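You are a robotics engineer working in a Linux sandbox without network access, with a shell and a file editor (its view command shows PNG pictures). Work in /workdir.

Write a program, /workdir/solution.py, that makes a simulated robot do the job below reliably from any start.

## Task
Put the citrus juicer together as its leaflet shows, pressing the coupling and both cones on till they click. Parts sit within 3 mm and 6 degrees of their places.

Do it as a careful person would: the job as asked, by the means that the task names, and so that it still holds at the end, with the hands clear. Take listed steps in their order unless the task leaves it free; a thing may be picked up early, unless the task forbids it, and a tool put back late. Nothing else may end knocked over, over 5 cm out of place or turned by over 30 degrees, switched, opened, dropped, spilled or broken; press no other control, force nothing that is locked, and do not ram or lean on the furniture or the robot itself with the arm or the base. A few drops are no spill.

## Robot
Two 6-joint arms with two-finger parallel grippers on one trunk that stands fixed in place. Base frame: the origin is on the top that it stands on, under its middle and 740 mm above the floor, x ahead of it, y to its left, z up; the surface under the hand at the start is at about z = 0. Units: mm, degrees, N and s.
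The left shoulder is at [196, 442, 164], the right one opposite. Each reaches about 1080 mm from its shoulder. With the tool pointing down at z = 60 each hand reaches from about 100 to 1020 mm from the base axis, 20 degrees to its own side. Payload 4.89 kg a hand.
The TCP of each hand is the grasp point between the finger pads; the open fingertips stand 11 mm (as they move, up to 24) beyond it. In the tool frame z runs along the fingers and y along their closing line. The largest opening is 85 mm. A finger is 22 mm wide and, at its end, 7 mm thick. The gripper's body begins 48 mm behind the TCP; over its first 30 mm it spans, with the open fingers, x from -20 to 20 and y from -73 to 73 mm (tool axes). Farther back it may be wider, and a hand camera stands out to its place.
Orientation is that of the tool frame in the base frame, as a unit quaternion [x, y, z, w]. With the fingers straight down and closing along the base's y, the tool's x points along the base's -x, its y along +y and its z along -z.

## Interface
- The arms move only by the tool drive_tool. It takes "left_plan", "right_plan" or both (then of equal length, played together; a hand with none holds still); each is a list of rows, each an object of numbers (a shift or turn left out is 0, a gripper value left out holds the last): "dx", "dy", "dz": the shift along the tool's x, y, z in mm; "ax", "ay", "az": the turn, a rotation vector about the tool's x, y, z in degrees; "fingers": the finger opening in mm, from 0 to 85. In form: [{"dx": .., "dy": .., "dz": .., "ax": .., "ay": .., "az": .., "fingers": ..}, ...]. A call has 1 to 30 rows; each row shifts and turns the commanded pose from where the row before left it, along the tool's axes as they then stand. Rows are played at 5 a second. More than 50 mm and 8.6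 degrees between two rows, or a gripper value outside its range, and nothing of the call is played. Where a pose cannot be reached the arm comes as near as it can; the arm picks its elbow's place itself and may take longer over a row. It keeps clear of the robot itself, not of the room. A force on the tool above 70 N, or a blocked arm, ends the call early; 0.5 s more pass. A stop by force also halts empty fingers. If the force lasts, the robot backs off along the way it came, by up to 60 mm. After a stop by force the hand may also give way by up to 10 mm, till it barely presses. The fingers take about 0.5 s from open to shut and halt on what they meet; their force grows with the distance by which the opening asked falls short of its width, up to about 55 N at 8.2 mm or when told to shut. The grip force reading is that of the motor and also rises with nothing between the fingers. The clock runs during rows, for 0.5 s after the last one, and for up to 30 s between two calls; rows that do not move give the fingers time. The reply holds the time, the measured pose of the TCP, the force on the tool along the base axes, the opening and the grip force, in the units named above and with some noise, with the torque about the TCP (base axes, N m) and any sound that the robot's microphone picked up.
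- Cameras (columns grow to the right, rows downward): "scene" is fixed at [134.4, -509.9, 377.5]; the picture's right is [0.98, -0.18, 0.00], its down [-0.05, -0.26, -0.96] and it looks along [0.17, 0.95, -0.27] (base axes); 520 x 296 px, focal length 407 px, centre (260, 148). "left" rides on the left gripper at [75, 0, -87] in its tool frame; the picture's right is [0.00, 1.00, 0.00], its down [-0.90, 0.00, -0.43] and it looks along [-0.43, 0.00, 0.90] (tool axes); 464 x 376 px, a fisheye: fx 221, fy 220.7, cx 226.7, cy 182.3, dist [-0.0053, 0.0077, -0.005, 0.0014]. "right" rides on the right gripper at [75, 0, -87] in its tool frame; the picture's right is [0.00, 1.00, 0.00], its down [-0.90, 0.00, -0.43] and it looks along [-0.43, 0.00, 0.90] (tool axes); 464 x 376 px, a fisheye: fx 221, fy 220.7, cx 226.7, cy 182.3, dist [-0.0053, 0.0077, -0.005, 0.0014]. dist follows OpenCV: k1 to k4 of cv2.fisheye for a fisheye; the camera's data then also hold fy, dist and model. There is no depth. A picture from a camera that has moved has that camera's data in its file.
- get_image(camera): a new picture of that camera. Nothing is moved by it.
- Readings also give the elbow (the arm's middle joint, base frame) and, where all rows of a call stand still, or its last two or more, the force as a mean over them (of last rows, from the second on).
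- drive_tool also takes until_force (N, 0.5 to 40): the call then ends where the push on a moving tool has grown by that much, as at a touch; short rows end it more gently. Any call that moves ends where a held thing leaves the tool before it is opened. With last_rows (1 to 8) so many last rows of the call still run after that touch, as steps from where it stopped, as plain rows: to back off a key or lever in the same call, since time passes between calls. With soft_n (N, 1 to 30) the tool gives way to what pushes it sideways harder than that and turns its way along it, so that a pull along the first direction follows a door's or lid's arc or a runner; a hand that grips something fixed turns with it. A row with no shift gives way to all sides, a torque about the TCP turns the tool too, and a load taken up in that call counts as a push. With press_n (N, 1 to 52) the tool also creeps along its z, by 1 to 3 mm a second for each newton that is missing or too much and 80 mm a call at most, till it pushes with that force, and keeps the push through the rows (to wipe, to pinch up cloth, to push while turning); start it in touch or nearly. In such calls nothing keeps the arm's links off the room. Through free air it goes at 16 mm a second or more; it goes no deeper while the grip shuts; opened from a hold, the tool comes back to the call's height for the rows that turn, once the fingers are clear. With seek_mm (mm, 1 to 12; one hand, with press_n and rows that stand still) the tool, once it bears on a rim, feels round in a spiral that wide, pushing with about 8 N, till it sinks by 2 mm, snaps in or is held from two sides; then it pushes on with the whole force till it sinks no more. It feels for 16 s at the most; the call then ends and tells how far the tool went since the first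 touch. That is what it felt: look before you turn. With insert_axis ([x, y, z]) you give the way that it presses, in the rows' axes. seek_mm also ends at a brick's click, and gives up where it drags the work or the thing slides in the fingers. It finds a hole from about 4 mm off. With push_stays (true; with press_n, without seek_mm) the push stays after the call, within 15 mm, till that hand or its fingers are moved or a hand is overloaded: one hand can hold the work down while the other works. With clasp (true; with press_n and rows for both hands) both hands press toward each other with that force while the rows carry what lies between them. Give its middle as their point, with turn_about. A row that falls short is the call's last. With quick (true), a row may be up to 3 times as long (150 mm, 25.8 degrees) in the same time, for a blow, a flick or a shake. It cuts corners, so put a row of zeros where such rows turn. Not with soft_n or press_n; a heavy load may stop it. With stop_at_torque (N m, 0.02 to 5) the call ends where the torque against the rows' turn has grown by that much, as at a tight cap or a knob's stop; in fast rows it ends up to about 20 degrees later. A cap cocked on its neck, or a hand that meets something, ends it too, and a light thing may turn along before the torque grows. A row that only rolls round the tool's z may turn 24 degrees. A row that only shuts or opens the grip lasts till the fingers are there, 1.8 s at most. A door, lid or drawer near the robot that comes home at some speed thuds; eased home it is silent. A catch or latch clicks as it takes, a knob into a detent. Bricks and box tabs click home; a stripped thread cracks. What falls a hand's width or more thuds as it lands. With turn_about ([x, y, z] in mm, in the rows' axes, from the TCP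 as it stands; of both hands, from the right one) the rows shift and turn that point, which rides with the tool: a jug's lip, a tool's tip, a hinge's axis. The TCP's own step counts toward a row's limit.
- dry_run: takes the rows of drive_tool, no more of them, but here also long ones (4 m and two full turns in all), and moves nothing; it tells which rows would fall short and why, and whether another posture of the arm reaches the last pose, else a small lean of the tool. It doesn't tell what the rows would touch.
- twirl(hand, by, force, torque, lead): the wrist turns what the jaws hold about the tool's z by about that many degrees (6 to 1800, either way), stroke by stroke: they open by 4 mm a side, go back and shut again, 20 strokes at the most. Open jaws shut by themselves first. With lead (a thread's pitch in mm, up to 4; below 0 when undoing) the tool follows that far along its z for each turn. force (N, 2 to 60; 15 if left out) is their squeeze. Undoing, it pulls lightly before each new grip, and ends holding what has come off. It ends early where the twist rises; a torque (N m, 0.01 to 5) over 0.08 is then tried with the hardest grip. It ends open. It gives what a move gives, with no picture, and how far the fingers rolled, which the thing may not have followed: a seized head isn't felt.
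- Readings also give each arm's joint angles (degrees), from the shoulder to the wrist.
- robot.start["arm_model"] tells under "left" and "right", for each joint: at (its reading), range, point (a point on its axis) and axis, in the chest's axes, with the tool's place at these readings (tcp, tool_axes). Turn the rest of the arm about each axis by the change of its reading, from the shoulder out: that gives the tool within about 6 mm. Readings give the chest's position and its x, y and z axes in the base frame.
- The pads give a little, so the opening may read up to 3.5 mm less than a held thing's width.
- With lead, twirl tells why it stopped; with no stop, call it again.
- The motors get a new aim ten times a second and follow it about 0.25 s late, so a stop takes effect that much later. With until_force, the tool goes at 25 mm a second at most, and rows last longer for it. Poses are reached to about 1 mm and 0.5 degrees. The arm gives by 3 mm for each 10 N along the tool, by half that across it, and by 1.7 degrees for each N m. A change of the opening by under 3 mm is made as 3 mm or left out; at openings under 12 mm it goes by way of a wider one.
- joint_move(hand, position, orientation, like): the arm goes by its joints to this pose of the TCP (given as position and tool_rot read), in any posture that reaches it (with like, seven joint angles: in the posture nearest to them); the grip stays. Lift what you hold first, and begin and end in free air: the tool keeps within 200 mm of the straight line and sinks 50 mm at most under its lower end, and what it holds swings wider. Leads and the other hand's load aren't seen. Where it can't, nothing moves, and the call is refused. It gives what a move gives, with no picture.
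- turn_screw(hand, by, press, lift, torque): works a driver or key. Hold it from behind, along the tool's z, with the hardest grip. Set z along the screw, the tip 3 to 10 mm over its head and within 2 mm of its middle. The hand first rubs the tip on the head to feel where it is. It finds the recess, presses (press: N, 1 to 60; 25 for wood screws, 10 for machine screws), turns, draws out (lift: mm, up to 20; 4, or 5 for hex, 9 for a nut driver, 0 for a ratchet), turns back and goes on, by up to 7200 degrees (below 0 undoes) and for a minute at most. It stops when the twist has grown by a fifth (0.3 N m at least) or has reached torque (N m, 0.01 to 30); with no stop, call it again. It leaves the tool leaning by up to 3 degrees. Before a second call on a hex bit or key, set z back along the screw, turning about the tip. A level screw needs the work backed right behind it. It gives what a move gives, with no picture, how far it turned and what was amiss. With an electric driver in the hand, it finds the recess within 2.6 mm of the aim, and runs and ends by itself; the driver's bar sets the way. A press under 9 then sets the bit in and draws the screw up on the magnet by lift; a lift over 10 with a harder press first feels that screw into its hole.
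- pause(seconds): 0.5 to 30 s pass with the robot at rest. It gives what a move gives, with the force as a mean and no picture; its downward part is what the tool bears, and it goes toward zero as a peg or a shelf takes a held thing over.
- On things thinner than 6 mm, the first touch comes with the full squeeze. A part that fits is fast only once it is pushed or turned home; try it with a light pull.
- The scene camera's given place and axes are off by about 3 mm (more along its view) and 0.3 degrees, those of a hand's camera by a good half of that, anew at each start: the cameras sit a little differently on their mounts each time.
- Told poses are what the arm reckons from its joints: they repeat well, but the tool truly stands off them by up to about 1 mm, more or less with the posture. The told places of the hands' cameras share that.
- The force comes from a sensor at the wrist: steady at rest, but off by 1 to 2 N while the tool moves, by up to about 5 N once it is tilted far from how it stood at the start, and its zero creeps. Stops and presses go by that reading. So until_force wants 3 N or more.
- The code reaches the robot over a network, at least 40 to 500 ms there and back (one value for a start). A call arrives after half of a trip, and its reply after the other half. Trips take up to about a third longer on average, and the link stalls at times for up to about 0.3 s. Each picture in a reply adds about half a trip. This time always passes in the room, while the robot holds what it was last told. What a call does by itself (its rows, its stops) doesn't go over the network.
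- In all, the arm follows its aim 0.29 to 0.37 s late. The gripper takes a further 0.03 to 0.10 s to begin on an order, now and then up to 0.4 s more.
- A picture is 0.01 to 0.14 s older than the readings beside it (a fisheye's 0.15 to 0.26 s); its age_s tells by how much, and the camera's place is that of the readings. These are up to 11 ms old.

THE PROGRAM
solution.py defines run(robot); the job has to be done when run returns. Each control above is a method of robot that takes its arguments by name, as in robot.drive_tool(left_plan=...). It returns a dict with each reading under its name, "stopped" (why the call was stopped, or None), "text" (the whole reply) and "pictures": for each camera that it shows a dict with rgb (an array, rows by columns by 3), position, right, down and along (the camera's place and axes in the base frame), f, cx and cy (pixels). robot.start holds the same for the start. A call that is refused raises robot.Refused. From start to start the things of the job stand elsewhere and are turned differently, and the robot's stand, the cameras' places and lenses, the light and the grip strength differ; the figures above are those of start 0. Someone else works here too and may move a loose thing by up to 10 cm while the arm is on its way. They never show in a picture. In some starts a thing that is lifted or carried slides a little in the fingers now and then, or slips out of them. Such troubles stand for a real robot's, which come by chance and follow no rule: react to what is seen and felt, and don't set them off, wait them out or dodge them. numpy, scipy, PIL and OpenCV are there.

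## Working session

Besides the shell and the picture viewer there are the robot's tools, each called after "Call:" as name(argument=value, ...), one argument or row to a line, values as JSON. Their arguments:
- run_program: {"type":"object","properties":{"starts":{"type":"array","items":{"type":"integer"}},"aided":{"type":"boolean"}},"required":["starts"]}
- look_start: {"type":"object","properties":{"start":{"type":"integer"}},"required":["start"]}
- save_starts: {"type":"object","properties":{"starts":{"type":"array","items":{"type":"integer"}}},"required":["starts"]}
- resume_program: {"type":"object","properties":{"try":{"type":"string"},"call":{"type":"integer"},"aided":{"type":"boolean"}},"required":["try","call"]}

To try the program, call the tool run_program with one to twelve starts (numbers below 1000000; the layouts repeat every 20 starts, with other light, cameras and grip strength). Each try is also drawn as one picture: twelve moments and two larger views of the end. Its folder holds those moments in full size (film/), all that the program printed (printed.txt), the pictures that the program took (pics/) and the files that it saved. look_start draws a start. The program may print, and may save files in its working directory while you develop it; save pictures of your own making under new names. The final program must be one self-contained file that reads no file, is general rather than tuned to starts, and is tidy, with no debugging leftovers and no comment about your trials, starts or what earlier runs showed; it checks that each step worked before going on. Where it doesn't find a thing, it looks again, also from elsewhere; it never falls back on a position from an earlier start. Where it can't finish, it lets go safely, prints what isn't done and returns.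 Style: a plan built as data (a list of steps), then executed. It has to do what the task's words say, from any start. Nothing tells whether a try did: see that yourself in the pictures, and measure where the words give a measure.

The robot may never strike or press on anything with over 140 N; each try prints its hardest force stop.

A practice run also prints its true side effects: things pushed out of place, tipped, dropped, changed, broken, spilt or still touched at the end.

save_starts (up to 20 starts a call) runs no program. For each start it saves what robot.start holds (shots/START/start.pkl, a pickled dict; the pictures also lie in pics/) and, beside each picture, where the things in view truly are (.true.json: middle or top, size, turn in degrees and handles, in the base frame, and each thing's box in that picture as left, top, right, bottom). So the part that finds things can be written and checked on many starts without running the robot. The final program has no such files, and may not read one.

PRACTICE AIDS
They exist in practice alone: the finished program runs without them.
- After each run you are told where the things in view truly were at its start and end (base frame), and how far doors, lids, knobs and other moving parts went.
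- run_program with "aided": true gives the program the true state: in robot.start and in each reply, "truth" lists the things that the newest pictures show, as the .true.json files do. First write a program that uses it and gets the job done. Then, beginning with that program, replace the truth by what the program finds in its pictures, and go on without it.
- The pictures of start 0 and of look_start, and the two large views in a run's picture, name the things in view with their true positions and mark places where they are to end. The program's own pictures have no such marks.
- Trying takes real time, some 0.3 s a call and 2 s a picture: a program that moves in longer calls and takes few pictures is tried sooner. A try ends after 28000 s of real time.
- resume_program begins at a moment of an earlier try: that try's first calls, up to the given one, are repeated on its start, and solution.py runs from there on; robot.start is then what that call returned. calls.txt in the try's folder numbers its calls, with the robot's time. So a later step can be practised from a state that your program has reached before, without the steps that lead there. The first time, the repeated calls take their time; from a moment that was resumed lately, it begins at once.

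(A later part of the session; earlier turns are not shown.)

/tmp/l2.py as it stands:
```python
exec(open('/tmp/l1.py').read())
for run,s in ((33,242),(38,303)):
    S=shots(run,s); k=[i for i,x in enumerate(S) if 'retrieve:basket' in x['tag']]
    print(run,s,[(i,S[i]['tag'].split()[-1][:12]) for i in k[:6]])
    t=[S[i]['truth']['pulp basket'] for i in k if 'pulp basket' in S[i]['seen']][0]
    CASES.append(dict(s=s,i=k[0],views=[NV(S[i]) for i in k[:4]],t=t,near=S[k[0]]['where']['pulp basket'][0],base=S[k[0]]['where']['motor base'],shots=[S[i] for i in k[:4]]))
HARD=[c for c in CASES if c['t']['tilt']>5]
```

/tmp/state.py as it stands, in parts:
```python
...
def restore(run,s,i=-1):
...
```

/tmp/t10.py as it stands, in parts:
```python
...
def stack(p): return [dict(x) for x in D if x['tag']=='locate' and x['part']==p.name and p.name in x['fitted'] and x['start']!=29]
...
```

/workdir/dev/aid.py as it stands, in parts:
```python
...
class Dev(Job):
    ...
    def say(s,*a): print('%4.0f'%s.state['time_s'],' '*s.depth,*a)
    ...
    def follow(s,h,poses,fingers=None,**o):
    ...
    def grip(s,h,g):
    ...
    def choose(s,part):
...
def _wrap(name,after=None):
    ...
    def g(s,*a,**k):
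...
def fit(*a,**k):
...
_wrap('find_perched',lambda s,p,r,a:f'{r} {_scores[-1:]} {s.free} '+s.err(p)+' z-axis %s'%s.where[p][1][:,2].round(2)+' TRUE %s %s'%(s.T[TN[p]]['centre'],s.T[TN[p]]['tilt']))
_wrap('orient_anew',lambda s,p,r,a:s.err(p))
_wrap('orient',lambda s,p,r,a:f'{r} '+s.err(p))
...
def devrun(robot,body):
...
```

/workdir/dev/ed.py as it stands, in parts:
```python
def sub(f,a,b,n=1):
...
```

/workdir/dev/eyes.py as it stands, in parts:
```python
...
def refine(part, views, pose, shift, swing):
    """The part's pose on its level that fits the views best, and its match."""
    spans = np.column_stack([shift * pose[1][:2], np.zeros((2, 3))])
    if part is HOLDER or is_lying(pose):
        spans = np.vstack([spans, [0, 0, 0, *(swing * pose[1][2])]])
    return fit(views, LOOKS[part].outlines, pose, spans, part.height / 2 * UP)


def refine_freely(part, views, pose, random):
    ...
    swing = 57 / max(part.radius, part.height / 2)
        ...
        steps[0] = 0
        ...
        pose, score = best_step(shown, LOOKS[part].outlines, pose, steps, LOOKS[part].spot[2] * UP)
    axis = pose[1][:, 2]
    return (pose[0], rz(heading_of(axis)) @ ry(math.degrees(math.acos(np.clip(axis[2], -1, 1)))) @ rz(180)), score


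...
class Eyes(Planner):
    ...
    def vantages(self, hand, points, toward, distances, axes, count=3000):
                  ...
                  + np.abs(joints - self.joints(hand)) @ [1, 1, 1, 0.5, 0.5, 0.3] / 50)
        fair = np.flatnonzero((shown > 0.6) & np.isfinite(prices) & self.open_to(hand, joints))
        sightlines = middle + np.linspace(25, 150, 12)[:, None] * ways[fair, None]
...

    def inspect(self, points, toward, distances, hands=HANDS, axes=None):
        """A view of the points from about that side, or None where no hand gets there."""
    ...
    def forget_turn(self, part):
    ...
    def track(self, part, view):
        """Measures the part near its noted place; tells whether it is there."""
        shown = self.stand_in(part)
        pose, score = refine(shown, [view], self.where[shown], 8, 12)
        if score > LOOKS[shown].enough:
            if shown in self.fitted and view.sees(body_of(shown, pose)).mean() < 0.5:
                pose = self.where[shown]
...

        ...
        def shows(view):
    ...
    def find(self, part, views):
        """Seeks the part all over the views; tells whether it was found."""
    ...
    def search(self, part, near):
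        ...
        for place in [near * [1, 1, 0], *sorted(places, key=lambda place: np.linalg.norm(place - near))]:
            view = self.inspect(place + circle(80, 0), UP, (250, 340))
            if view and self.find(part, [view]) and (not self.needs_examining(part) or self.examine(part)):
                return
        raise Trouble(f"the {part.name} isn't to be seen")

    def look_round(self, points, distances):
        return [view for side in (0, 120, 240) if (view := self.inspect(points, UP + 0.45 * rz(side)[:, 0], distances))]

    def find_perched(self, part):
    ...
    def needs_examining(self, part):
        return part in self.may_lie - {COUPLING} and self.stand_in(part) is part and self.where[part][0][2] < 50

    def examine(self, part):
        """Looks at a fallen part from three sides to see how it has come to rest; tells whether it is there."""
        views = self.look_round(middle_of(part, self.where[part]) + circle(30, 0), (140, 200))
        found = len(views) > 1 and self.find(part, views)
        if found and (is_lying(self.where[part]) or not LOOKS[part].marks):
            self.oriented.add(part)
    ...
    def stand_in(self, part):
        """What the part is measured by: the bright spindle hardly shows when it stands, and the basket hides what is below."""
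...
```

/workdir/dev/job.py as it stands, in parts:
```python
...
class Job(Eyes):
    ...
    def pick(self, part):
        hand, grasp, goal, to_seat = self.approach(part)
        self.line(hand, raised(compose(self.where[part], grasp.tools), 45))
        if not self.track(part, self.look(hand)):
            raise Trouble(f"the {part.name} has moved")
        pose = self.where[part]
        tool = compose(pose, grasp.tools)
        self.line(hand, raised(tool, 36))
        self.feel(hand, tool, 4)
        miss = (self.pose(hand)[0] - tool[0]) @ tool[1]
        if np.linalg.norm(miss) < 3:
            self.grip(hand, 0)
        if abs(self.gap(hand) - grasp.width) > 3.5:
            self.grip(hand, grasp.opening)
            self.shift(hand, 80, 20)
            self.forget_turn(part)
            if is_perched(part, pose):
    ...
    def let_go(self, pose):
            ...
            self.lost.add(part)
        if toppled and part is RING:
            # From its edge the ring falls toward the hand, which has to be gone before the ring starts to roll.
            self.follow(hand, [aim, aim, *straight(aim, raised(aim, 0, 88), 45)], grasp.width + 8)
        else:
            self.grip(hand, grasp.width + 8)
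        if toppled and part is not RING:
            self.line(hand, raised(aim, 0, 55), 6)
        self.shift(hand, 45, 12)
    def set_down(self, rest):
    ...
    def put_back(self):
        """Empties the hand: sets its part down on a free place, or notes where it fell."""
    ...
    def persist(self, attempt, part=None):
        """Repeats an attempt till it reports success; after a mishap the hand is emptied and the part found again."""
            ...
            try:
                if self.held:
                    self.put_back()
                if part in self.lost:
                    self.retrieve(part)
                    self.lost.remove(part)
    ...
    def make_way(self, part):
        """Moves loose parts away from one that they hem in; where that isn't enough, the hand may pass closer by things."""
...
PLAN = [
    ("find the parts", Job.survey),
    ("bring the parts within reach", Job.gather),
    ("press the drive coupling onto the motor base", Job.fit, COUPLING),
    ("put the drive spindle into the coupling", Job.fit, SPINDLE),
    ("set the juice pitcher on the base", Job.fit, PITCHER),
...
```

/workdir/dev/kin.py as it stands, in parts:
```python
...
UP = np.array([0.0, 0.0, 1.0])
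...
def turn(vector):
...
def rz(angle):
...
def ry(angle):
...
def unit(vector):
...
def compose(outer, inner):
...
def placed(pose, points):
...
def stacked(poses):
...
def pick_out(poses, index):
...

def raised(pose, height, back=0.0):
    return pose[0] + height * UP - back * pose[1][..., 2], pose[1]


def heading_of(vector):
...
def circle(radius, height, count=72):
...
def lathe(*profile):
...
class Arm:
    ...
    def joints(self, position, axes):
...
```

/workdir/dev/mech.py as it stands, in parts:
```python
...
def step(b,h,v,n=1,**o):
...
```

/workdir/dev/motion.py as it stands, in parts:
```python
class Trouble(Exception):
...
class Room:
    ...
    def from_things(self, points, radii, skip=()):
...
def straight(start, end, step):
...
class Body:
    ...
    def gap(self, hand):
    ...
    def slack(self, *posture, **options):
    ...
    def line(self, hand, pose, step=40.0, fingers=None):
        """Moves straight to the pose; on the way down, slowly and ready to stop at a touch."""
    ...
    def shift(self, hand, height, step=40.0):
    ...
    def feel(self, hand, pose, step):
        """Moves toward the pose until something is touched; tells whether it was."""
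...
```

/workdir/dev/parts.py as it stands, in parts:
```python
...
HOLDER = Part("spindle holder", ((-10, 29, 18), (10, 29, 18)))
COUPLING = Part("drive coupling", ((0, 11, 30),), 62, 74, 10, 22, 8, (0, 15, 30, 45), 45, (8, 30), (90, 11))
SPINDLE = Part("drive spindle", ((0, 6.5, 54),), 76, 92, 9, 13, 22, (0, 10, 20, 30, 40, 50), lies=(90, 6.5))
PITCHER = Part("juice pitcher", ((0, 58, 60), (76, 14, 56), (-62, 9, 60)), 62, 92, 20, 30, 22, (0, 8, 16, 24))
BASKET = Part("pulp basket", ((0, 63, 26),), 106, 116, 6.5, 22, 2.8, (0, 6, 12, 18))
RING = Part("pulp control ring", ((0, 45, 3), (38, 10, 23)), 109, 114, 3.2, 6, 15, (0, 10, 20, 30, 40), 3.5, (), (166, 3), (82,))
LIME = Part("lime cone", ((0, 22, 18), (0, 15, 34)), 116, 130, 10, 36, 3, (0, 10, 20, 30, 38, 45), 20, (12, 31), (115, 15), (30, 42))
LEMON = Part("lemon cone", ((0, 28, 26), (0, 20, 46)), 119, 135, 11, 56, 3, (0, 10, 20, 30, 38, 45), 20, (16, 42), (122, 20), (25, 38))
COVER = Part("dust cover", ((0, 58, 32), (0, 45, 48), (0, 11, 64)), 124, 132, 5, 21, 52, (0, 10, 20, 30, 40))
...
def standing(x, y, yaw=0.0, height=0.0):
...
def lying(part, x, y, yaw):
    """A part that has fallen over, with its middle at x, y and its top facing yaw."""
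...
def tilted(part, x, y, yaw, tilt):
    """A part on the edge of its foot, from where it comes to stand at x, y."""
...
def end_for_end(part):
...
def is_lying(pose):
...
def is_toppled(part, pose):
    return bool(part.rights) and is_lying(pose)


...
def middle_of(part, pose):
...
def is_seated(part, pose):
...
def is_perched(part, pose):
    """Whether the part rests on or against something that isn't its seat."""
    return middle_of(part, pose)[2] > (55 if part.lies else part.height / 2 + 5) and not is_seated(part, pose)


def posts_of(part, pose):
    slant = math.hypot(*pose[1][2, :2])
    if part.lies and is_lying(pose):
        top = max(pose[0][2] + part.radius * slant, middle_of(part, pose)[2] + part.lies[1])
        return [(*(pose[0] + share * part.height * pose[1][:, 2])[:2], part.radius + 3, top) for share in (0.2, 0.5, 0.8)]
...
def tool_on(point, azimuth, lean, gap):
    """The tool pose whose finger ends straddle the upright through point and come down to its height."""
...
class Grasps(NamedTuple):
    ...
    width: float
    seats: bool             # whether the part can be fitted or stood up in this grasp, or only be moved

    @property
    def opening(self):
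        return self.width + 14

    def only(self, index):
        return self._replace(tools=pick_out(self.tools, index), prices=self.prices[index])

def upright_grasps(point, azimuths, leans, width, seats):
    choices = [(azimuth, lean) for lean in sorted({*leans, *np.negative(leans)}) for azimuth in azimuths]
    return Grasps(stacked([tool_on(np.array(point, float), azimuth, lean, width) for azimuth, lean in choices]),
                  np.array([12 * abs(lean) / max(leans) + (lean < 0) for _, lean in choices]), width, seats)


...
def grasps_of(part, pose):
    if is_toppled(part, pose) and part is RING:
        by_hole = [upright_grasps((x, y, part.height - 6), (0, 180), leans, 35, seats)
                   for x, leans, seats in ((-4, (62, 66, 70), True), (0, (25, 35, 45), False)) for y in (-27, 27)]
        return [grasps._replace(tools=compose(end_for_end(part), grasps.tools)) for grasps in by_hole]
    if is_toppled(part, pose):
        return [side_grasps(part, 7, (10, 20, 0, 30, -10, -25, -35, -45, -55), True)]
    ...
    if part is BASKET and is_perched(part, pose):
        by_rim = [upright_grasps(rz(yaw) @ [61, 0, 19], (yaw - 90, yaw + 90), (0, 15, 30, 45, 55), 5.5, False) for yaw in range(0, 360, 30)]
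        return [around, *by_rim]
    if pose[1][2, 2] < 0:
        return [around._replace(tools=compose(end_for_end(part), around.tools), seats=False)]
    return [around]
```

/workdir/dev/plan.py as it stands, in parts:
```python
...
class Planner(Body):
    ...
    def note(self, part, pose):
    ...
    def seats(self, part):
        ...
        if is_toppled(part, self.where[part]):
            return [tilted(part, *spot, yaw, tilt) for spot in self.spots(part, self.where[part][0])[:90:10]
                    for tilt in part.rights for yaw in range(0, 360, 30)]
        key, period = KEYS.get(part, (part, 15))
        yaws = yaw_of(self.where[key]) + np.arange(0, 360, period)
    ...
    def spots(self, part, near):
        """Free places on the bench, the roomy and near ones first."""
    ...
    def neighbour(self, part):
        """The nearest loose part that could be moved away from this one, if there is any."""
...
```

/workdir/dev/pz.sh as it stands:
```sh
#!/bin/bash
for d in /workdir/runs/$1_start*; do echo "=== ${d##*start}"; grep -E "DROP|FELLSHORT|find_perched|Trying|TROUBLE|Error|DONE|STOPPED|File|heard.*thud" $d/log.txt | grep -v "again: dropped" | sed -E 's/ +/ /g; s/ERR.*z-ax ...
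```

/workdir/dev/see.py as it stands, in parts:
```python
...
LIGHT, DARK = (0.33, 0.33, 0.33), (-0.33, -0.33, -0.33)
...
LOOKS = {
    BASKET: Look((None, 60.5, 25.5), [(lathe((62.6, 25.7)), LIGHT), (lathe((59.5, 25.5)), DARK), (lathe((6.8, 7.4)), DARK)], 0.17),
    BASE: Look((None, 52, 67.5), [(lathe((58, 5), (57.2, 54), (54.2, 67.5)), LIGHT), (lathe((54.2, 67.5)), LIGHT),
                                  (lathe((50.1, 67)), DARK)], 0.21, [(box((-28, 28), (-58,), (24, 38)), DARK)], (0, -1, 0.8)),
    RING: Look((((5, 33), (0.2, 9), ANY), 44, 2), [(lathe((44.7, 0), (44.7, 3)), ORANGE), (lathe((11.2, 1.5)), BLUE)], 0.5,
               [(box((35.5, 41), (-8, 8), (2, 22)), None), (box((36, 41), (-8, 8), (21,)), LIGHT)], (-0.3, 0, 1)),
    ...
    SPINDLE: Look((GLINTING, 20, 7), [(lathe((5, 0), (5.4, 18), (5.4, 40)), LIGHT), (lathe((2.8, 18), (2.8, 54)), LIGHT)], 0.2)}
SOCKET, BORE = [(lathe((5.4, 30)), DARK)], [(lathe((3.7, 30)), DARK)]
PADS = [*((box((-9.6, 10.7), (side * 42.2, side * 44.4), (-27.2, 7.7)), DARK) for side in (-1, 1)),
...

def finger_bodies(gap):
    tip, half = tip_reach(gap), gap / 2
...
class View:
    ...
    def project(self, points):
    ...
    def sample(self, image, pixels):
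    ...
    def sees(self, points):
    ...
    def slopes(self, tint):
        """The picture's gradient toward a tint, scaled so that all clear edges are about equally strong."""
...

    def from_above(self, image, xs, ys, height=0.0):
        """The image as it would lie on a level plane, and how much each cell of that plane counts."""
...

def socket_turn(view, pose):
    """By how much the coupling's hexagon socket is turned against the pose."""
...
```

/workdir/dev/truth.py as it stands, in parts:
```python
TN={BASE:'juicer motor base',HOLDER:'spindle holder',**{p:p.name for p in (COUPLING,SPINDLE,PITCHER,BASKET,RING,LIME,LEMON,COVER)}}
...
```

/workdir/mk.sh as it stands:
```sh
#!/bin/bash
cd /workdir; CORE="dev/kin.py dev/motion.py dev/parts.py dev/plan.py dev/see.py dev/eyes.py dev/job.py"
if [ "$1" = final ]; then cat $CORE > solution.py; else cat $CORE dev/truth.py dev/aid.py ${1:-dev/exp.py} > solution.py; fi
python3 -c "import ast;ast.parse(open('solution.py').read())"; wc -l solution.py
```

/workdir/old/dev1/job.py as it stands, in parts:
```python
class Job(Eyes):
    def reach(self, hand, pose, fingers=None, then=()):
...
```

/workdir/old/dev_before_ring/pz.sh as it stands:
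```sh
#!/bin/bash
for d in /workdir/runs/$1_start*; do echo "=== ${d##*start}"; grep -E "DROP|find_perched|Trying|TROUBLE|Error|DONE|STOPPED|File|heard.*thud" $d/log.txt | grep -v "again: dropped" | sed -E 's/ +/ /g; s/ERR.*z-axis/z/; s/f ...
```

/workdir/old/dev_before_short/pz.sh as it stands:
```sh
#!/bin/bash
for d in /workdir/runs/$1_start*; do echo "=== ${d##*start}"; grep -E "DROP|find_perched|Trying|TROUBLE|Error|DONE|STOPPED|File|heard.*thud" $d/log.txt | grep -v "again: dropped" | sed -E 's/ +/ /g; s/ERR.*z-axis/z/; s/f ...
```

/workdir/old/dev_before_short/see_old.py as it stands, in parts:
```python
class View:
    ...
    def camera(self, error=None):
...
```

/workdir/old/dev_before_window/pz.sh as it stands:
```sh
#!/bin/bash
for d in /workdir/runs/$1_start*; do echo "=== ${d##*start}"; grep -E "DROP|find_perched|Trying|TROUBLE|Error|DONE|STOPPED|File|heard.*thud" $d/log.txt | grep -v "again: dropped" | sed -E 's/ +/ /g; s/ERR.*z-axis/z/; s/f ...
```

```bash
cd /workdir && cp -r dev old/dev_before_tumble && python3 - <<'E'
exec(open('/workdir/dev/ed.py').read())
# ---- parts
sub('parts.py','106, 116, 6.5, 22, 2.8, (0, 6, 12, 18))','106, 116, 6.5, 22, 2.8, (0, 6, 12, 18), lies=(180, 13), rights=(84,))')
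sub('parts.py','''    return bool(part.rights) and is_lying(pose)
''','''    return bool(part.rights) and pose[1][2, 2] < (-0.5 if part is BASKET else 0.7)
''')
sub('parts.py','''(55 if part.lies else part.height / 2 + 5) and not is_seated(part, pose)
''','''(55 if part.radius < 50 else part.height / 2 + 2) and not is_seated(part, pose)


def way_in(part, pose):
    """The side from which the fingers come at the part."""
    return pose[1][:, 2] * (-1 if is_toppled(part, pose) else 1) if part is BASKET else UP


def untwisted(pose):
    """The pose of a round part with its y level."""
    axis = pose[1][:, 2]
    return pose[0], rz(heading_of(axis)) @ ry(math.degrees(math.acos(np.clip(axis[2], -1, 1)))) @ rz(180)
''')
sub('parts.py','''or only be moved

    @property
    def opening(self):
        return self.width + 14
''','''or only be moved
    play: float = 14.0

    @property
    def opening(self):
        return self.width + self.play
''')
sub('parts.py','''def upright_grasps(point, azimuths, leans, width, seats):
    choices = [(azimuth, lean) for lean in sorted({*leans, *np.negative(leans)}) for azimuth in azimuths]
    return Grasps(stacked([tool_on(np.array(point, float), azimuth, lean, width) for azimuth, lean in choices]),
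                  np.array([12 * abs(lean) / max(leans) + (lean < 0) for _, lean in choices]), width, seats)
''','''def upright_grasps(point, azimuths, leans, width, seats, aside=0.0):
    """Grasps from above at the point, or so far to either side of it along the fingers' closing line."""
    choices = list(itertools.product(sorted({*leans, *np.negative(leans)}), azimuths, {aside, -aside}))
    return Grasps(stacked([tool_on(point + side * rz(azimuth)[:, 1], azimuth, lean, width) for lean, azimuth, side in choices]),
                  np.array([12 * abs(lean) / max(leans) + (lean < 0) for lean, *_ in choices]), width, seats)


def from_below(part, grasps):
    return grasps._replace(tools=compose(end_for_end(part), grasps.tools))
''')
sub('parts.py','''        by_hole = [upright_grasps((x, y, part.height - 6), (0, 180), leans, 35, seats)
                   for x, leans, seats in ((-4, (62, 66, 70), True), (0, (25, 35, 45), False)) for y in (-27, 27)]
        return [grasps._replace(tools=compose(end_for_end(part), grasps.tools)) for grasps in by_hole]
''','''        return [from_below(part, upright_grasps((x, 0, part.height - 6), (0, 180), leans, 35, seats, 27))
                for x, leans, seats in ((-4, (62, 66, 70), True), (0, (25, 35, 45), False))]
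    if is_toppled(part, pose) and part is BASKET:
        by_hole = upright_grasps((0, 0, part.height - 4), range(0, 360, 30), (45, 50, 55), 45, True, 29.5)
        return [from_below(part, by_hole._replace(play=8))]
''')
sub('parts.py','''    if part.lies and is_lying(pose):
        ends =''','''    if part in (COUPLING, SPINDLE) and is_lying(pose):
        ends =''')
sub('parts.py','''        by_rim = [upright_grasps(rz(yaw) @ [61, 0, 19], (yaw - 90, yaw + 90), (0, 15, 30, 45, 55), 5.5, False) for yaw in range(0, 360, 30)]
        return [around, *by_rim]
    if pose[1][2, 2] < 0:
        return [around._replace(tools=compose(end_for_end(part), around.tools), seats=False)]
''','''        by_rim = upright_grasps((0, 0, 19), range(0, 360, 15), (0, 15, 30, 45, 55), 5.5, False, 61)
        return [by_rim] if is_lying(pose) else [around, by_rim]
    if pose[1][2, 2] < 0:
        return [from_below(part, around._replace(seats=False))]
''')
# ---- plan
sub('plan.py','''            return [tilted(part, *spot, yaw, tilt) for spot in self.spots(part, self.where[part][0])[:90:10]
                    for tilt in part.rights for yaw in range(0, 360, 30)]
''','''            spots, spins = self.spots(part, self.where[part][0])[:90:10], range(0, 360, 30 if part is BASKET else 360)
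            return [compose(tilted(part, *spot, yaw, tilt), standing(0, 0, spin))
                    for spot, tilt, yaw, spin in itertools.product(spots, part.rights, range(0, 360, 30), spins)]
''')
# ---- see
sub('see.py','''SOCKET, BORE =''','''UNDERSIDE = [(lathe((49.5, 0)), LIGHT), (lathe((6.6, 0)), DARK), (lathe((62.6, 16), (62.6, 26)), None)]
# The basket's round edges: radius, height, the face from which they show, and whether they show from the side as well.
BASKET_EDGES = ((62.6, 25.7, 1, True), (62.6, 16, -1, True), (49.5, 0, -1, True), (59.5, 25.5, 1, False), (52.5, 18, 1, False))
SOCKET, BORE =''')
sub('see.py','''def finger_bodies(gap):''','''def doubled(vectors):
    """Vectors of the picture with their angle doubled, so that opposite ones are alike."""
    x, y = np.moveaxis(vectors, -1, 0)
    return np.stack([x * x - y * y, 2 * x * y], axis=-1)


def finger_bodies(gap):''')
sub('see.py','''    def from_above(self, image''','''    def runs_along(self, loops, blur):
        """At each point of the loops, how much the edges near it run along the loop, and whether it shows."""
        if blur not in self.fields:
            self.fields[blur] = blur * cv2.GaussianBlur(doubled(self.slopes(LIGHT)) * self.shown[..., None], (0, 0), blur)
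        pixels = self.project(loops)
        tangents = unit(np.roll(pixels, -1, axis=-2) - np.roll(pixels, 1, axis=-2))
        return -(self.sample(self.fields[blur], pixels) * doubled(tangents)).sum(axis=-1), self.sample(self.shown, pixels)

    def from_above(self, image''')
sub('see.py','''def socket_turn(view, pose):''','''def basket_match(views, poses, edges, blur):
    """For each pose of the basket, how well those of its edges that face a camera lie on edges of the pictures."""
    total, count = 0, 0
    for (radius, height, face, outside), view in itertools.product(edges, views):
        loops = placed(poses, circle(radius, height, 24))
        rays, outward = view.camera[0] - loops, loops - loops.mean(axis=1, keepdims=True)
        facing = (face * (rays * poses[1][:, None, :, 2]).sum(axis=-1) > 0) | outside & ((rays * outward).sum(axis=-1) > 0)
        along, shown = view.runs_along(loops, blur)
        total, count = total + (facing * along).sum(axis=-1), count + (facing * shown).sum(axis=-1)
    return total / (count + 12 * len(edges))


def shows_slots(view, pose):
    """Whether the sixteen slots of the basket's floor are to be seen where the pose has them."""
    points = placed(pose, np.stack([circle(radius, 1.5, 96) for radius in (24, 30, 36)]))
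    power = np.abs(np.fft.rfft(view.sample(view.rgb, view.project(points)).mean(axis=(0, 2)))) ** 2
    return view.sees(points).mean() > 0.7 and power[15:18].sum() > 0.4 * (power[8:40].sum() + 1000)


def socket_turn(view, pose):''')
# ---- eyes
sub('eyes.py','''    return fit(views, LOOKS[part].outlines, pose, spans, part.height / 2 * UP)
''','''    outlines = UNDERSIDE if part is BASKET and is_toppled(part, pose) else LOOKS[part].outlines
    return fit(views, outlines, pose, spans, part.height / 2 * UP)
''')
sub('eyes.py','''    axis = pose[1][:, 2]
    return (pose[0], rz(heading_of(axis)) @ ry(math.degrees(math.acos(np.clip(axis[2], -1, 1)))) @ rz(180)), score
''','''    return untwisted(pose), score


def basket_poses(states):
    """Poses from rows of numbers: x and y of the basket's middle, its gap to the bench, and its tilt about x and y."""
    axes = turn(np.column_stack([states[:, 3:], np.zeros(len(states))]))
    slant = np.hypot(axes[:, 0, 2], axes[:, 1, 2])
    lowest = np.min([(height - 13) * axes[:, 2, 2] - radius * slant for radius, height, *_ in BASKET_EDGES], axis=0)
    return np.column_stack([states[:, :2], np.abs(states[:, 2]) - lowest]) - 13 * axes[..., 2], axes
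''')
sub('eyes.py','''        fair = np.flatnonzero((shown > 0.6)''','''        if self.held:
            below = placed(tools, self.loads[hand][:, :3]) * [1, 1, 0]
            prices += 5 * (self.room.from_things(below, self.loads[hand][:, 3]) < 0)
        fair = np.flatnonzero((shown > 0.6)''')
sub('eyes.py','''        shown = self.stand_in(part)
        pose, score = refine(shown''','''        shown = self.stand_in(part)
        if shown is BASKET and is_perched(shown, self.where[shown]):
            return True
        pose, score = refine(shown''')
sub('eyes.py','''            view = self.inspect(place + circle(80, 0), UP, (250, 340))
            if view and self.find(part, [view]) and (not self.needs_examining(part) or self.examine(part)):
                return
        raise Trouble(f"the {part.name} isn't to be seen")

    def look_round(self, points, distances):
        return [view for side in (0, 120, 240) if (view := self.inspect(points, UP + 0.45 * rz(side)[:, 0], distances))]
''','''            if part is BASKET and part in self.may_lie and part not in self.fitted:
                self.room.posts[part] = [(*place[:2], 130, 130)]
                found = self.place_basket(self.look_round(place + circle(100, 40), (240, 320)), place, 150)
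            else:
                view = self.inspect(place + circle(80, 0), UP, (250, 340))
                found = view and self.find(part, [view])
            if found and (not self.needs_examining(part) or self.examine(part)):
                return
        raise Trouble(f"the {part.name} isn't to be seen")

    def look_round(self, points, distances, toward=UP):
        return [view for side in (0, 120, 240) if (view := self.inspect(points, toward + 0.45 * rz(side)[:, 0], distances))]

    def place_basket(self, views, place, span):
        """Notes the likeliest way for a fallen basket to lie near the place; tells whether any is likely."""
        def rate(states, edges, blur):
            poses = basket_poses(states)
            taken = self.room.from_things(placed(poses, 13 * UP[None]), 0, {BASKET}) < -10
            return basket_match(views, poses, edges, blur) - np.abs(states[:, 2]) / 1000 - taken

        if len(views) < 2:
            return False
        count, draw = 1000 * span, self.random.uniform
        tilts = np.degrees(np.arccos(draw(-0.05, 1, count)))
        tilts[:count // 20], tilts[-count // 10:] = 0, 180 - tilts[-count // 10:] / 4
        states = np.column_stack([place[:2] + draw(-span, span, (count, 2)), np.maximum(draw(-40, 25, count), 0),
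                                  tilts[:, None] * unit(self.random.normal(size=(count, 2)))])
        scores = np.concatenate([rate(batch, BASKET_EDGES[:2], 4) for batch in np.split(states, span // 5)])
        for size, kept in ((5, 400), (4, 200), (3, 100), (2, 60), (1.5, 40), (1, 20), (0.6, 10)):
            tries = states[np.argsort(-scores)[:kept]] + self.random.normal(0, size, (60, kept, 5)) * (np.arange(60) > 0)[:, None, None]
            scores = rate(tries.reshape(-1, 5), BASKET_EDGES, max(0.7 * size, 1)).reshape(60, kept)
            states, scores = tries[scores.argmax(axis=0), np.arange(kept)], scores.max(axis=0)
        pose = untwisted(pick_out(basket_poses(states), scores.argmax()))
        if not is_perched(BASKET, pose):
            flat = lying(BASKET, *pose[0][:2], 0) if is_toppled(BASKET, pose) else standing(*pose[0][:2])
            pose = refine(BASKET, views, flat, 3, 0)[0]
        self.note(BASKET, pose)
        return scores.max() > 0.12
''')
sub('eyes.py','''        return part in self.may_lie - {COUPLING} and self.stand_in(part) is part and self.where[part][0][2] < 50
''','''        on_bench = self.where[part][0][2] < (85 if part is BASKET else 50)
        return part in self.may_lie - {COUPLING} and self.stand_in(part) is part and on_bench
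''')
sub('eyes.py','''        views = self.look_round(middle_of(part, self.where[part]) + circle(30, 0), (140, 200))
        found = len(views) > 1 and self.find(part, views)
''','''        pose = self.where[part]
        if part is BASKET:
            views = self.look_round(placed(pose, circle(55, 13)), (190, 260), unit(way_in(part, pose) + 0.7 * UP))
            found = self.place_basket(views, middle_of(part, pose), 25) and any(shows_slots(view, self.where[part]) for view in views)
        else:
            views = self.look_round(middle_of(part, pose) + circle(30, 0), (140, 200))
            found = len(views) > 1 and self.find(part, views)
''')
# ---- job
sub('job.py','''        self.line(hand, raised(compose(self.where[part], grasp.tools), 45))
''','''        way = way_in(part, self.where[part])
        self.line(hand, shifted(compose(self.where[part], grasp.tools), 45 * way))
''')
sub('job.py','''        self.line(hand, raised(tool, 36))
        self.feel(hand, tool, 4)
''','''        self.line(hand, shifted(tool, 36 * way))
        self.feel(hand, tool, 4)
''')
sub('job.py','''            self.shift(hand, 80, 20)
            self.forget_turn(part)''','''            self.line(hand, shifted(tool, 45 * way), 20)
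            self.shift(hand, 35)
            self.forget_turn(part)''')
sub('job.py','''        if toppled and part is RING:
            # From its edge the ring falls toward the hand, which has to be gone before the ring starts to roll.
            self.follow(hand, [aim, aim, *straight(aim, raised(aim, 0, 88), 45)], grasp.width + 8)
        else:
            self.grip(hand, grasp.width + 8)
        if toppled and part is not RING:
''','''        if toppled and part in (RING, BASKET):
            # From its edge a disc falls toward the hand, which has to be gone before the disc starts to roll.
            self.follow(hand, [aim, aim, *straight(aim, raised(aim, 0, 88), 45)], grasp.width + 8)
        else:
            self.grip(hand, grasp.width + 8)
        if toppled and part in (LIME, LEMON):
''')
sub('kin.py','''def raised(pose, height, back=0.0):
    return pose[0] + height * UP - back * pose[1][..., 2], pose[1]
''','''def shifted(pose, vector):
    return pose[0] + vector, pose[1]


def raised(pose, height, back=0.0):
    return shifted(pose, height * UP - back * pose[1][..., 2])
''')
s=open('/workdir/dev/aid.py').read()
s=s.replace("_wrap('orient_anew'","_wrap('place_basket',lambda s,p,r,a:f'{r} span {a[2]} n {len(a[0])} tilt %.0f '%math.degrees(math.acos(np.clip(s.where[BASKET][1][2,2],-1,1)))+'at %s TRUE %s %s'%(middle_of(BASKET,s.where[BASKET]).round(),s.T[TN[BASKET]]['centre'],s.T[TN[BASKET]]['tilt']))\n_wrap('orient_anew'")
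open('/workdir/dev/aid.py','w').write(s)
E
cat > dev/exp_lean.py <<'E'
def body(job):
    seed=int(job.robot.start['pictures']['scene']['rgb'].astype(int).sum()); rng=np.random.default_rng(seed)
    for _,step,*a in PLAN[:5]: getattr(job,step.__name__)(*a)
    part=BASKET
    def drop(_):
        job.make_way(part); goal,to_seat=job.pick(part)
        if not to_seat: job.set_down(goal); return False
        hand,_,grasp=job.held
        for _ in range(60):
            other=[PITCHER,PITCHER,PITCHER,LEMON,LIME,RING,HOLDER,COVER][rng.integers(8)]
            r=rng.uniform(60,100) if other is PITCHER else rng.uniform(25,75)
            t=compose((job.where[other][0]*[1,1,0]+r*rz(rng.uniform(0,360))[:,0]+UP*rng.uniform(140,200),goal[1]),grasp.tools)
            if job.slack(hand,job.arms[hand].joints(*t),job.gap(hand),job.loads[hand])[0]>0: break
        job.reach(hand,t); job.grip(hand,grasp.width+8); job.say('DROPPED',other.name,round(r)); job.put_back(); return True
    for k in range(6): job.persist(drop,part)
    job.fit(part)
def run(robot): devrun(robot,body)
E
cat > /tmp/a.py <<'E'
exec(open('/tmp/l2.py').read()); exec(open('/tmp/state.py').read())
for c in HARD[:13:1]:
    run=39 if c['s']>310 else 33 if c['s']==242 else 38
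    J,S=restore(run,c['s'],c['i']); t0=time.time()
    ok=J.place_basket(c['views'],np.array(c['t']['centre'],float)+[9,-8,0],25); p=J.where[BASKET]; t1=time.time()
    try:
        J.make_way=None; k=J.choose(BASKET); t=compose(p,k.grasp.tools); g=compose(k.goal,k.grasp.tools)
        r=(k.hand,k.to_seat,k.grasp.width,'lean %.0f -> %.0f'%(math.degrees(math.acos(-t[1][2,2])),math.degrees(math.acos(-g[1][2,2]))),'skew %.2f'%t[1][2,1],'goal tilt %.0f'%math.degrees(math.acos(np.clip(k.goal[1][2,2],-1,1))))
    except Trouble as e: r=(e,J.neighbour(BASKET))
    print(c['s'],c['i'],c['t']['tilt'],ok,(middle_of(BASKET,p)-c['t']['centre']).round(1),any(shows_slots(v,p) for v in c['views']),*r,'%.0f+%.0fs'%(t1-t0,time.time()-t1))
E
python3 /tmp/a.py | tail -n +3 | cut -c1-200
```

```text
321 32 180 True [0.5 0.5 0. ] True left False 45 lean 45 -> 51 skew -0.00 goal tilt 84 5+2s
322 37 180 True [0.7 0.6 0. ] True right False 45 lean 45 -> 51 skew 0.00 goal tilt 84 4+2s
324 27 86 True [ 1.8 -0.3  1.2] False right False 5.5 lean 55 -> 30 skew 0.00 goal tilt 0 4+4s
324 32 86 True [ 0.8 -0.6  1.2] False right False 5.5 lean 56 -> 30 skew 0.00 goal tilt 0 4+4s
324 36 86 True [1.1 0.4 1.3] False right False 5.5 lean 56 -> 30 skew 0.00 goal tilt 0 4+4s
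324 47 83 True [-0.1  0.6  0.6] True left False 5.5 lean 52 -> 30 skew 0.00 goal tilt 0 4+4s
324 74 180 True [-0.2 -0.2  0. ] True left False 45 lean 45 -> 51 skew -0.00 goal tilt 84 5+2s
326 44 85 True [-0.7 -0.5  1.1] False left False 5.5 lean 55 -> 30 skew 0.00 goal tilt 0 4+3s
328 42 173 True [ 0.8 -0.7 -0.8] True right False 45 lean 59 -> 41 skew 0.10 goal tilt 84 4+2s
330 36 80 True [0.2 0.9 0.8] True right False 5.5 lean 48 -> 30 skew 0.00 goal tilt 0 4+4s
330 42 43 True [-0.5  0.8 -0.3] True right True 22 lean 42 -> 0 skew 0.00 goal tilt 0 4+0s
330 52 180 True [ 1.5 -0.3  0. ] True right False 45 lean 45 -> 51 skew 0.00 goal tilt 84 4+1s
242 30 41 True [-0.  -0.1  0.9] True left True 22 lean 23 -> 18 skew -0.00 goal tilt 0 6+0s
```

```bash
cd /workdir && ./mk.sh dev/exp_lean.py && sed -i 's/DROP|FELLSHORT|find_perched/DROP|FELLSHORT|place_basket.*span 25|find_perched.*True/' dev/pz.sh
```

```text
2065 solution.py
```

Call:
run_program(
  starts=[321,322,324,326,328,330,333,335],
  aided=true,
)

```text
start 321: the program ran to its end; ended at 1657 s after 890 calls; force stops 0; side effects: juicer basket was dropped, not set down; picture: runs/044_start321/film.png
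truly, at the start (base frame, mm): juicer motor base middle [408.0, 129.0, 37.0], turned 104.0 degrees; drive spindle middle [244.0, 199.0, 31.0], turned -72.0 degrees; juice pitcher middle [443.0, 290.0, 30.0], turned 1.0 degrees; pulp basket middle [413.0, -54.0, 13.0], turned 8.0 degrees; pulp control ring middle [209.0, -155.0, 12.0], turned 42.0 degrees; dust cover middle [402.0, 461.0, 32.0], turned 153.0 degrees; drive coupling middle [166.0, 206.0, 11.0], turned -88.0 degrees; lime cone middle [289.0, 21.0, 17.0], turned -62.0 degrees; lemon cone middle [253.0, 400.0, 23.0], turned -73.0 degrees; spindle holder middle [244.0, 199.0, 9.0], turned -72.0 degrees; citrus juicer leaflet middle [640.0, 100.0, 133.0], turned -90.0 degrees
truly, at the end (base frame, mm): juicer motor base middle [408.0, 129.0, 37.0], turned 104.0 degrees; drive spindle middle [408.0, 129.0, 103.0], turned -73.0 degrees; juice pitcher middle [405.0, 138.0, 92.0], turned 104.0 degrees; pulp basket middle [409.0, 130.0, 119.0], turned -169.0 degrees; pulp control ring middle [209.0, -156.0, 12.0], turned 41.0 degrees; dust cover middle [410.0, 463.0, 32.0], turned 152.0 degrees; lime cone middle [289.0, 21.0, 17.0], turned -62.0 degrees; lemon cone middle [274.0, 388.0, 23.0], turned -87.0 degrees; spindle holder middle [244.0, 196.0, 9.0], turned -72.0 degrees; citrus juicer leaflet middle [640.0, 100.0, 133.0], turned -90.0 degrees

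start 322: the program ran to its end; ended at 2965 s after 1628 calls; force stops 0; side effects: juicer basket was dropped, not set down; picture: runs/044_start322/film.png
truly, at the start (base frame, mm): juicer motor base middle [395.0, 46.0, 37.0], turned -57.0 degrees; drive spindle middle [241.0, 240.0, 31.0], turned -100.0 degrees; juice pitcher middle [434.0, 260.0, 30.0], turned 26.0 degrees; pulp basket middle [455.0, -156.0, 13.0], turned -85.0 degrees; pulp control ring middle [282.0, -314.0, 12.0], turned -114.0 degrees; dust cover middle [248.0, 412.0, 32.0], turned 83.0 degrees; drive coupling middle [137.0, -71.0, 11.0], turned -155.0 degrees; lime cone middle [141.0, 34.0, 17.0], turned -126.0 degrees; lemon cone middle [264.0, 124.0, 23.0], turned 92.0 degrees; citrus juicer leaflet middle [640.0, 100.0, 133.0], turned -90.0 degrees; spindle holder middle [241.0, 240.0, 9.0], turned -100.0 degrees; brass thumb nut middle [326.0, -425.0, 8.0], turned -90.0 degrees
truly, at the end (base frame, mm): juicer motor base middle [395.0, 46.0, 37.0], turned -57.0 degrees; drive spindle middle [395.0, 46.0, 103.0], turned -120.0 degrees; juice pitcher middle [401.0, 39.0, 92.0], turned -51.0 degrees; pulp basket middle [395.0, 47.0, 119.0], turned -87.0 degrees; pulp control ring middle [282.0, -314.0, 12.0], turned -114.0 degrees; dust cover middle [248.0, 412.0, 32.0], turned 83.0 degrees; lime cone middle [141.0, 34.0, 17.0], turned -126.0 degrees; lemon cone middle [251.0, 77.0, 23.0], turned 73.0 degrees; citrus juicer leaflet middle [640.0, 100.0, 133.0], turned -90.0 degrees; spindle holder middle [228.0, 263.0, 9.0], turned -100.0 degrees

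start 324: the program ran to its end; ended at 1223 s after 667 calls; force stops 0; side effects: juicer basket was dropped, not set down; picture: runs/044_start324/film.png
truly, at the start (base frame, mm): juicer motor base middle [407.0, 271.0, 37.0], turned 87.0 degrees; drive spindle middle [283.0, 419.0, 31.0], turned -90.0 degrees; juice pitcher middle [447.0, 515.0, 30.0], turned -9.0 degrees; pulp basket middle [411.0, 81.0, 13.0], turned -91.0 degrees; pulp control ring middle [224.0, 14.0, 12.0], turned 108.0 degrees; dust cover middle [180.0, 610.0, 32.0], turned -85.0 degrees; drive coupling middle [220.0, 482.0, 11.0], turned -13.0 degrees; lime cone middle [256.0, 182.0, 17.0], turned -19.0 degrees; lemon cone middle [215.0, 318.0, 23.0], turned -174.0 degrees; spindle holder middle [283.0, 419.0, 9.0], turned -90.0 degrees; citrus juicer leaflet middle [640.0, 300.0, 133.0], turned -90.0 degrees
truly, at the end (base frame, mm): juicer motor base middle [407.0, 272.0, 37.0], turned 87.0 degrees; drive spindle middle [407.0, 272.0, 104.0], turned -76.0 degrees; juice pitcher middle [409.0, 282.0, 92.0], turned 84.0 degrees; pulp basket middle [407.0, 273.0, 119.0], turned -71.0 degrees; pulp control ring middle [224.0, 14.0, 12.0], turned 107.0 degrees; dust cover middle [177.0, 611.0, 32.0], turned -85.0 degrees; lime cone middle [256.0, 182.0, 17.0], turned -19.0 degrees; lemon cone middle [211.0, 314.0, 23.0], turned -175.0 degrees; citrus juicer leaflet middle [647.0, 302.0, 133.0], turned -89.0 degrees; spindle holder middle [283.0, 419.0, 9.0], turned -89.0 degrees

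start 326: the program ran to its end; ended at 1325 s after 821 calls; force stops 0; side effects: juicer basket was dropped, not set down; picture: runs/044_start326/film.png
truly, at the start (base frame, mm): juicer motor base middle [404.0, 183.0, 37.0], turned -157.0 degrees; drive spindle middle [260.0, 308.0, 31.0], turned -85.0 degrees; juice pitcher middle [399.0, 338.0, 30.0], turned -1.0 degrees; pulp basket middle [450.0, -4.0, 13.0], turned -74.0 degrees; pulp control ring middle [275.0, -95.0, 12.0], turned 2.0 degrees; dust cover middle [214.0, 540.0, 32.0], turned 79.0 degrees; drive coupling middle [206.0, 47.0, 11.0], turned 146.0 degrees; lime cone middle [316.0, -212.0, 17.0], turned 70.0 degrees; lemon cone middle [211.0, 210.0, 23.0], turned 38.0 degrees; citrus juicer leaflet middle [640.0, 200.0, 133.0], turned -90.0 degrees; spindle holder middle [260.0, 308.0, 9.0], turned -85.0 degrees
truly, at the end (base frame, mm): juicer motor base middle [403.0, 183.0, 37.0], turned -157.0 degrees; drive spindle middle [404.0, 183.0, 103.0], turned -97.0 degrees; juice pitcher middle [399.0, 175.0, 92.0], turned -116.0 degrees; pulp basket middle [403.0, 183.0, 119.0], turned 92.0 degrees; pulp control ring middle [275.0, -95.0, 12.0], turned 2.0 degrees; dust cover middle [214.0, 540.0, 32.0], turned 79.0 degrees; lime cone middle [318.0, -211.0, 17.0], turned 69.0 degrees; lemon cone middle [182.0, 220.0, 23.0], turned 33.0 degrees; citrus juicer leaflet middle [640.0, 200.0, 133.0], turned -90.0 degrees; spindle holder middle [260.0, 308.0, 9.0], turned -85.0 degrees

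start 328: the program ran to its end; ended at 2062 s after 1148 calls; force stops 0; side effects: juicer basket was dropped, not set down; picture: runs/044_start328/film.png
truly, at the start (base frame, mm): juicer motor base middle [376.0, 10.0, 37.0], turned 174.0 degrees; drive spindle middle [271.0, 198.0, 31.0], turned -98.0 degrees; juice pitcher middle [433.0, 313.0, 30.0], turned 1.0 degrees; pulp basket middle [284.0, -234.0, 13.0], turned 160.0 degrees; pulp control ring middle [128.0, -50.0, 12.0], turned -36.0 degrees; dust cover middle [252.0, 405.0, 32.0], turned -76.0 degrees; drive coupling middle [169.0, 217.0, 11.0], turned 124.0 degrees; lime cone middle [493.0, -136.0, 17.0], turned -130.0 degrees; lemon cone middle [221.0, 93.0, 23.0], turned -167.0 degrees; spindle holder middle [271.0, 197.0, 9.0], turned -98.0 degrees; citrus juicer leaflet middle [640.0, 100.0, 133.0], turned -90.0 degrees
truly, at the end (base frame, mm): juicer motor base middle [378.0, 12.0, 37.0], turned 176.0 degrees; drive spindle middle [379.0, 10.0, 104.0], turned -125.0 degrees; juice pitcher middle [371.0, 18.0, 92.0], turned 132.0 degrees; pulp basket middle [379.0, -119.0, 13.0], turned -58.0 degrees; pulp control ring middle [88.0, -51.0, 12.0], turned -35.0 degrees; dust cover middle [407.0, 153.0, 32.0], turned 75.0 degrees; drive coupling middle [378.0, 11.0, 78.0], turned -125.0 degrees; lime cone middle [493.0, -136.0, 17.0], turned -130.0 degrees; lemon cone middle [221.0, 93.0, 23.0], turned -167.0 degrees; brass thumb nut middle [326.0, -425.0, 8.0], turned -90.0 degrees; citrus juicer leaflet middle [643.0, 101.0, 133.0], turned -89.0 degrees; brass thumb nut middle [271.0, -425.0, 8.0], turned -90.0 degrees; spindle holder middle [271.0, 197.0, 9.0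], turned -98.0 degrees; stand post middle [276.0, -497.0, 51.0], turned -90.0 degrees; post holder middle [276.0, -525.0, 10.0], turned -90.0 degrees; glass vase middle [361.0, -555.0, 50.0], turned -90.0 degrees

start 330: the program ran to its end; ended at 2403 s after 1145 calls; force stops 0; side effects: juicer basket was dropped, not set down; picture: runs/044_start330/film.png
truly, at the start (base frame, mm): juicer motor base middle [395.0, 120.0, 37.0], turned 77.0 degrees; juice pitcher middle [432.0, 272.0, 30.0], turned -1.0 degrees; pulp basket middle [435.0, -71.0, 13.0], turned 89.0 degrees; pulp control ring middle [451.0, -234.0, 12.0], turned 105.0 degrees; dust cover middle [461.0, 427.0, 32.0], turned 179.0 degrees; drive coupling middle [238.0, -104.0, 11.0], turned 171.0 degrees; lime cone middle [506.0, 80.0, 17.0], turned 95.0 degrees; lemon cone middle [275.0, 49.0, 23.0], turned 97.0 degrees; citrus juicer leaflet middle [640.0, 100.0, 133.0], turned -90.0 degrees
truly, at the end (base frame, mm): juicer motor base middle [392.0, 120.0, 37.0], turned 77.0 degrees; drive spindle middle [391.0, 120.0, 103.0], turned -99.0 degrees; juice pitcher middle [393.0, 130.0, 92.0], turned 78.0 degrees; pulp basket middle [391.0, 121.0, 119.0], turned -108.0 degrees; pulp control ring middle [451.0, -234.0, 12.0], turned 105.0 degrees; dust cover middle [461.0, 427.0, 32.0], turned 179.0 degrees; lime cone middle [320.0, -209.0, 17.0], turned 98.0 degrees; lemon cone middle [290.0, 62.0, 23.0], turned 94.0 degrees; citrus juicer leaflet middle [653.0, 99.0, 133.0], turned -90.0 degrees; spindle holder middle [242.0, 199.0, 9.0], turned -92.0 degrees

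start 333: the program ran to its end; ended at 819 s after 515 calls; force stops 0; side effects: juicer basket was dropped, not set down; picture: runs/044_start333/film.png
truly, at the start (base frame, mm): juicer motor base middle [410.0, 100.0, 37.0], turned 78.0 degrees; drive spindle middle [263.0, 168.0, 31.0], turned -77.0 degrees; juice pitcher middle [409.0, 310.0, 30.0], turned 8.0 degrees; pulp basket middle [452.0, -113.0, 13.0], turned -87.0 degrees; pulp control ring middle [233.0, -225.0, 12.0], turned 55.0 degrees; dust cover middle [580.0, 425.0, 32.0], turned 174.0 degrees; drive coupling middle [298.0, -27.0, 11.0], turned 138.0 degrees; lime cone middle [227.0, -58.0, 17.0], turned 89.0 degrees; lemon cone middle [214.0, 58.0, 23.0], turned 63.0 degrees; citrus juicer leaflet middle [640.0, 100.0, 133.0], turned -90.0 degrees; spindle holder middle [263.0, 168.0, 9.0], turned -77.0 degrees
truly, at the end (base frame, mm): juicer motor base middle [410.0, 100.0, 37.0], turned 78.0 degrees; drive spindle middle [410.0, 100.0, 103.0], turned -103.0 degrees; juice pitcher middle [412.0, 109.0, 92.0], turned 78.0 degrees; pulp basket middle [410.0, 100.0, 119.0], turned -84.0 degrees; pulp control ring middle [233.0, -225.0, 12.0], turned 55.0 degrees; dust cover middle [580.0, 425.0, 32.0], turned 174.0 degrees; lime cone middle [230.0, -122.0, 17.0], turned 69.0 degrees; lemon cone middle [190.0, 90.0, 23.0], turned 57.0 degrees; citrus juicer leaflet middle [640.0, 100.0, 133.0], turned -90.0 degrees; spindle holder middle [263.0, 168.0, 9.0], turned -77.0 degrees

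start 335: the program ran to its end; ended at 1696 s after 948 calls; force stops 0; side effects: none; picture: runs/044_start335/film.png
truly, at the start (base frame, mm): juicer motor base middle [354.0, 190.0, 37.0], turned -95.0 degrees; drive spindle middle [310.0, 314.0, 31.0], turned -92.0 degrees; juice pitcher middle [416.0, 432.0, 30.0], turned 96.0 degrees; pulp basket middle [383.0, -45.0, 13.0], turned 175.0 degrees; pulp control ring middle [145.0, 44.0, 12.0], turned 25.0 degrees; dust cover middle [223.0, 527.0, 32.0], turned -22.0 degrees; drive coupling middle [257.0, 187.0, 11.0], turned 63.0 degrees; lime cone middle [485.0, 84.0, 17.0], turned 73.0 degrees; lemon cone middle [480.0, 286.0, 23.0], turned -59.0 degrees; citrus juicer leaflet middle [643.0, 174.0, 133.0], turned -91.0 degrees; spindle holder middle [310.0, 314.0, 9.0], turned -92.0 degrees
truly, at the end (base frame, mm):
```

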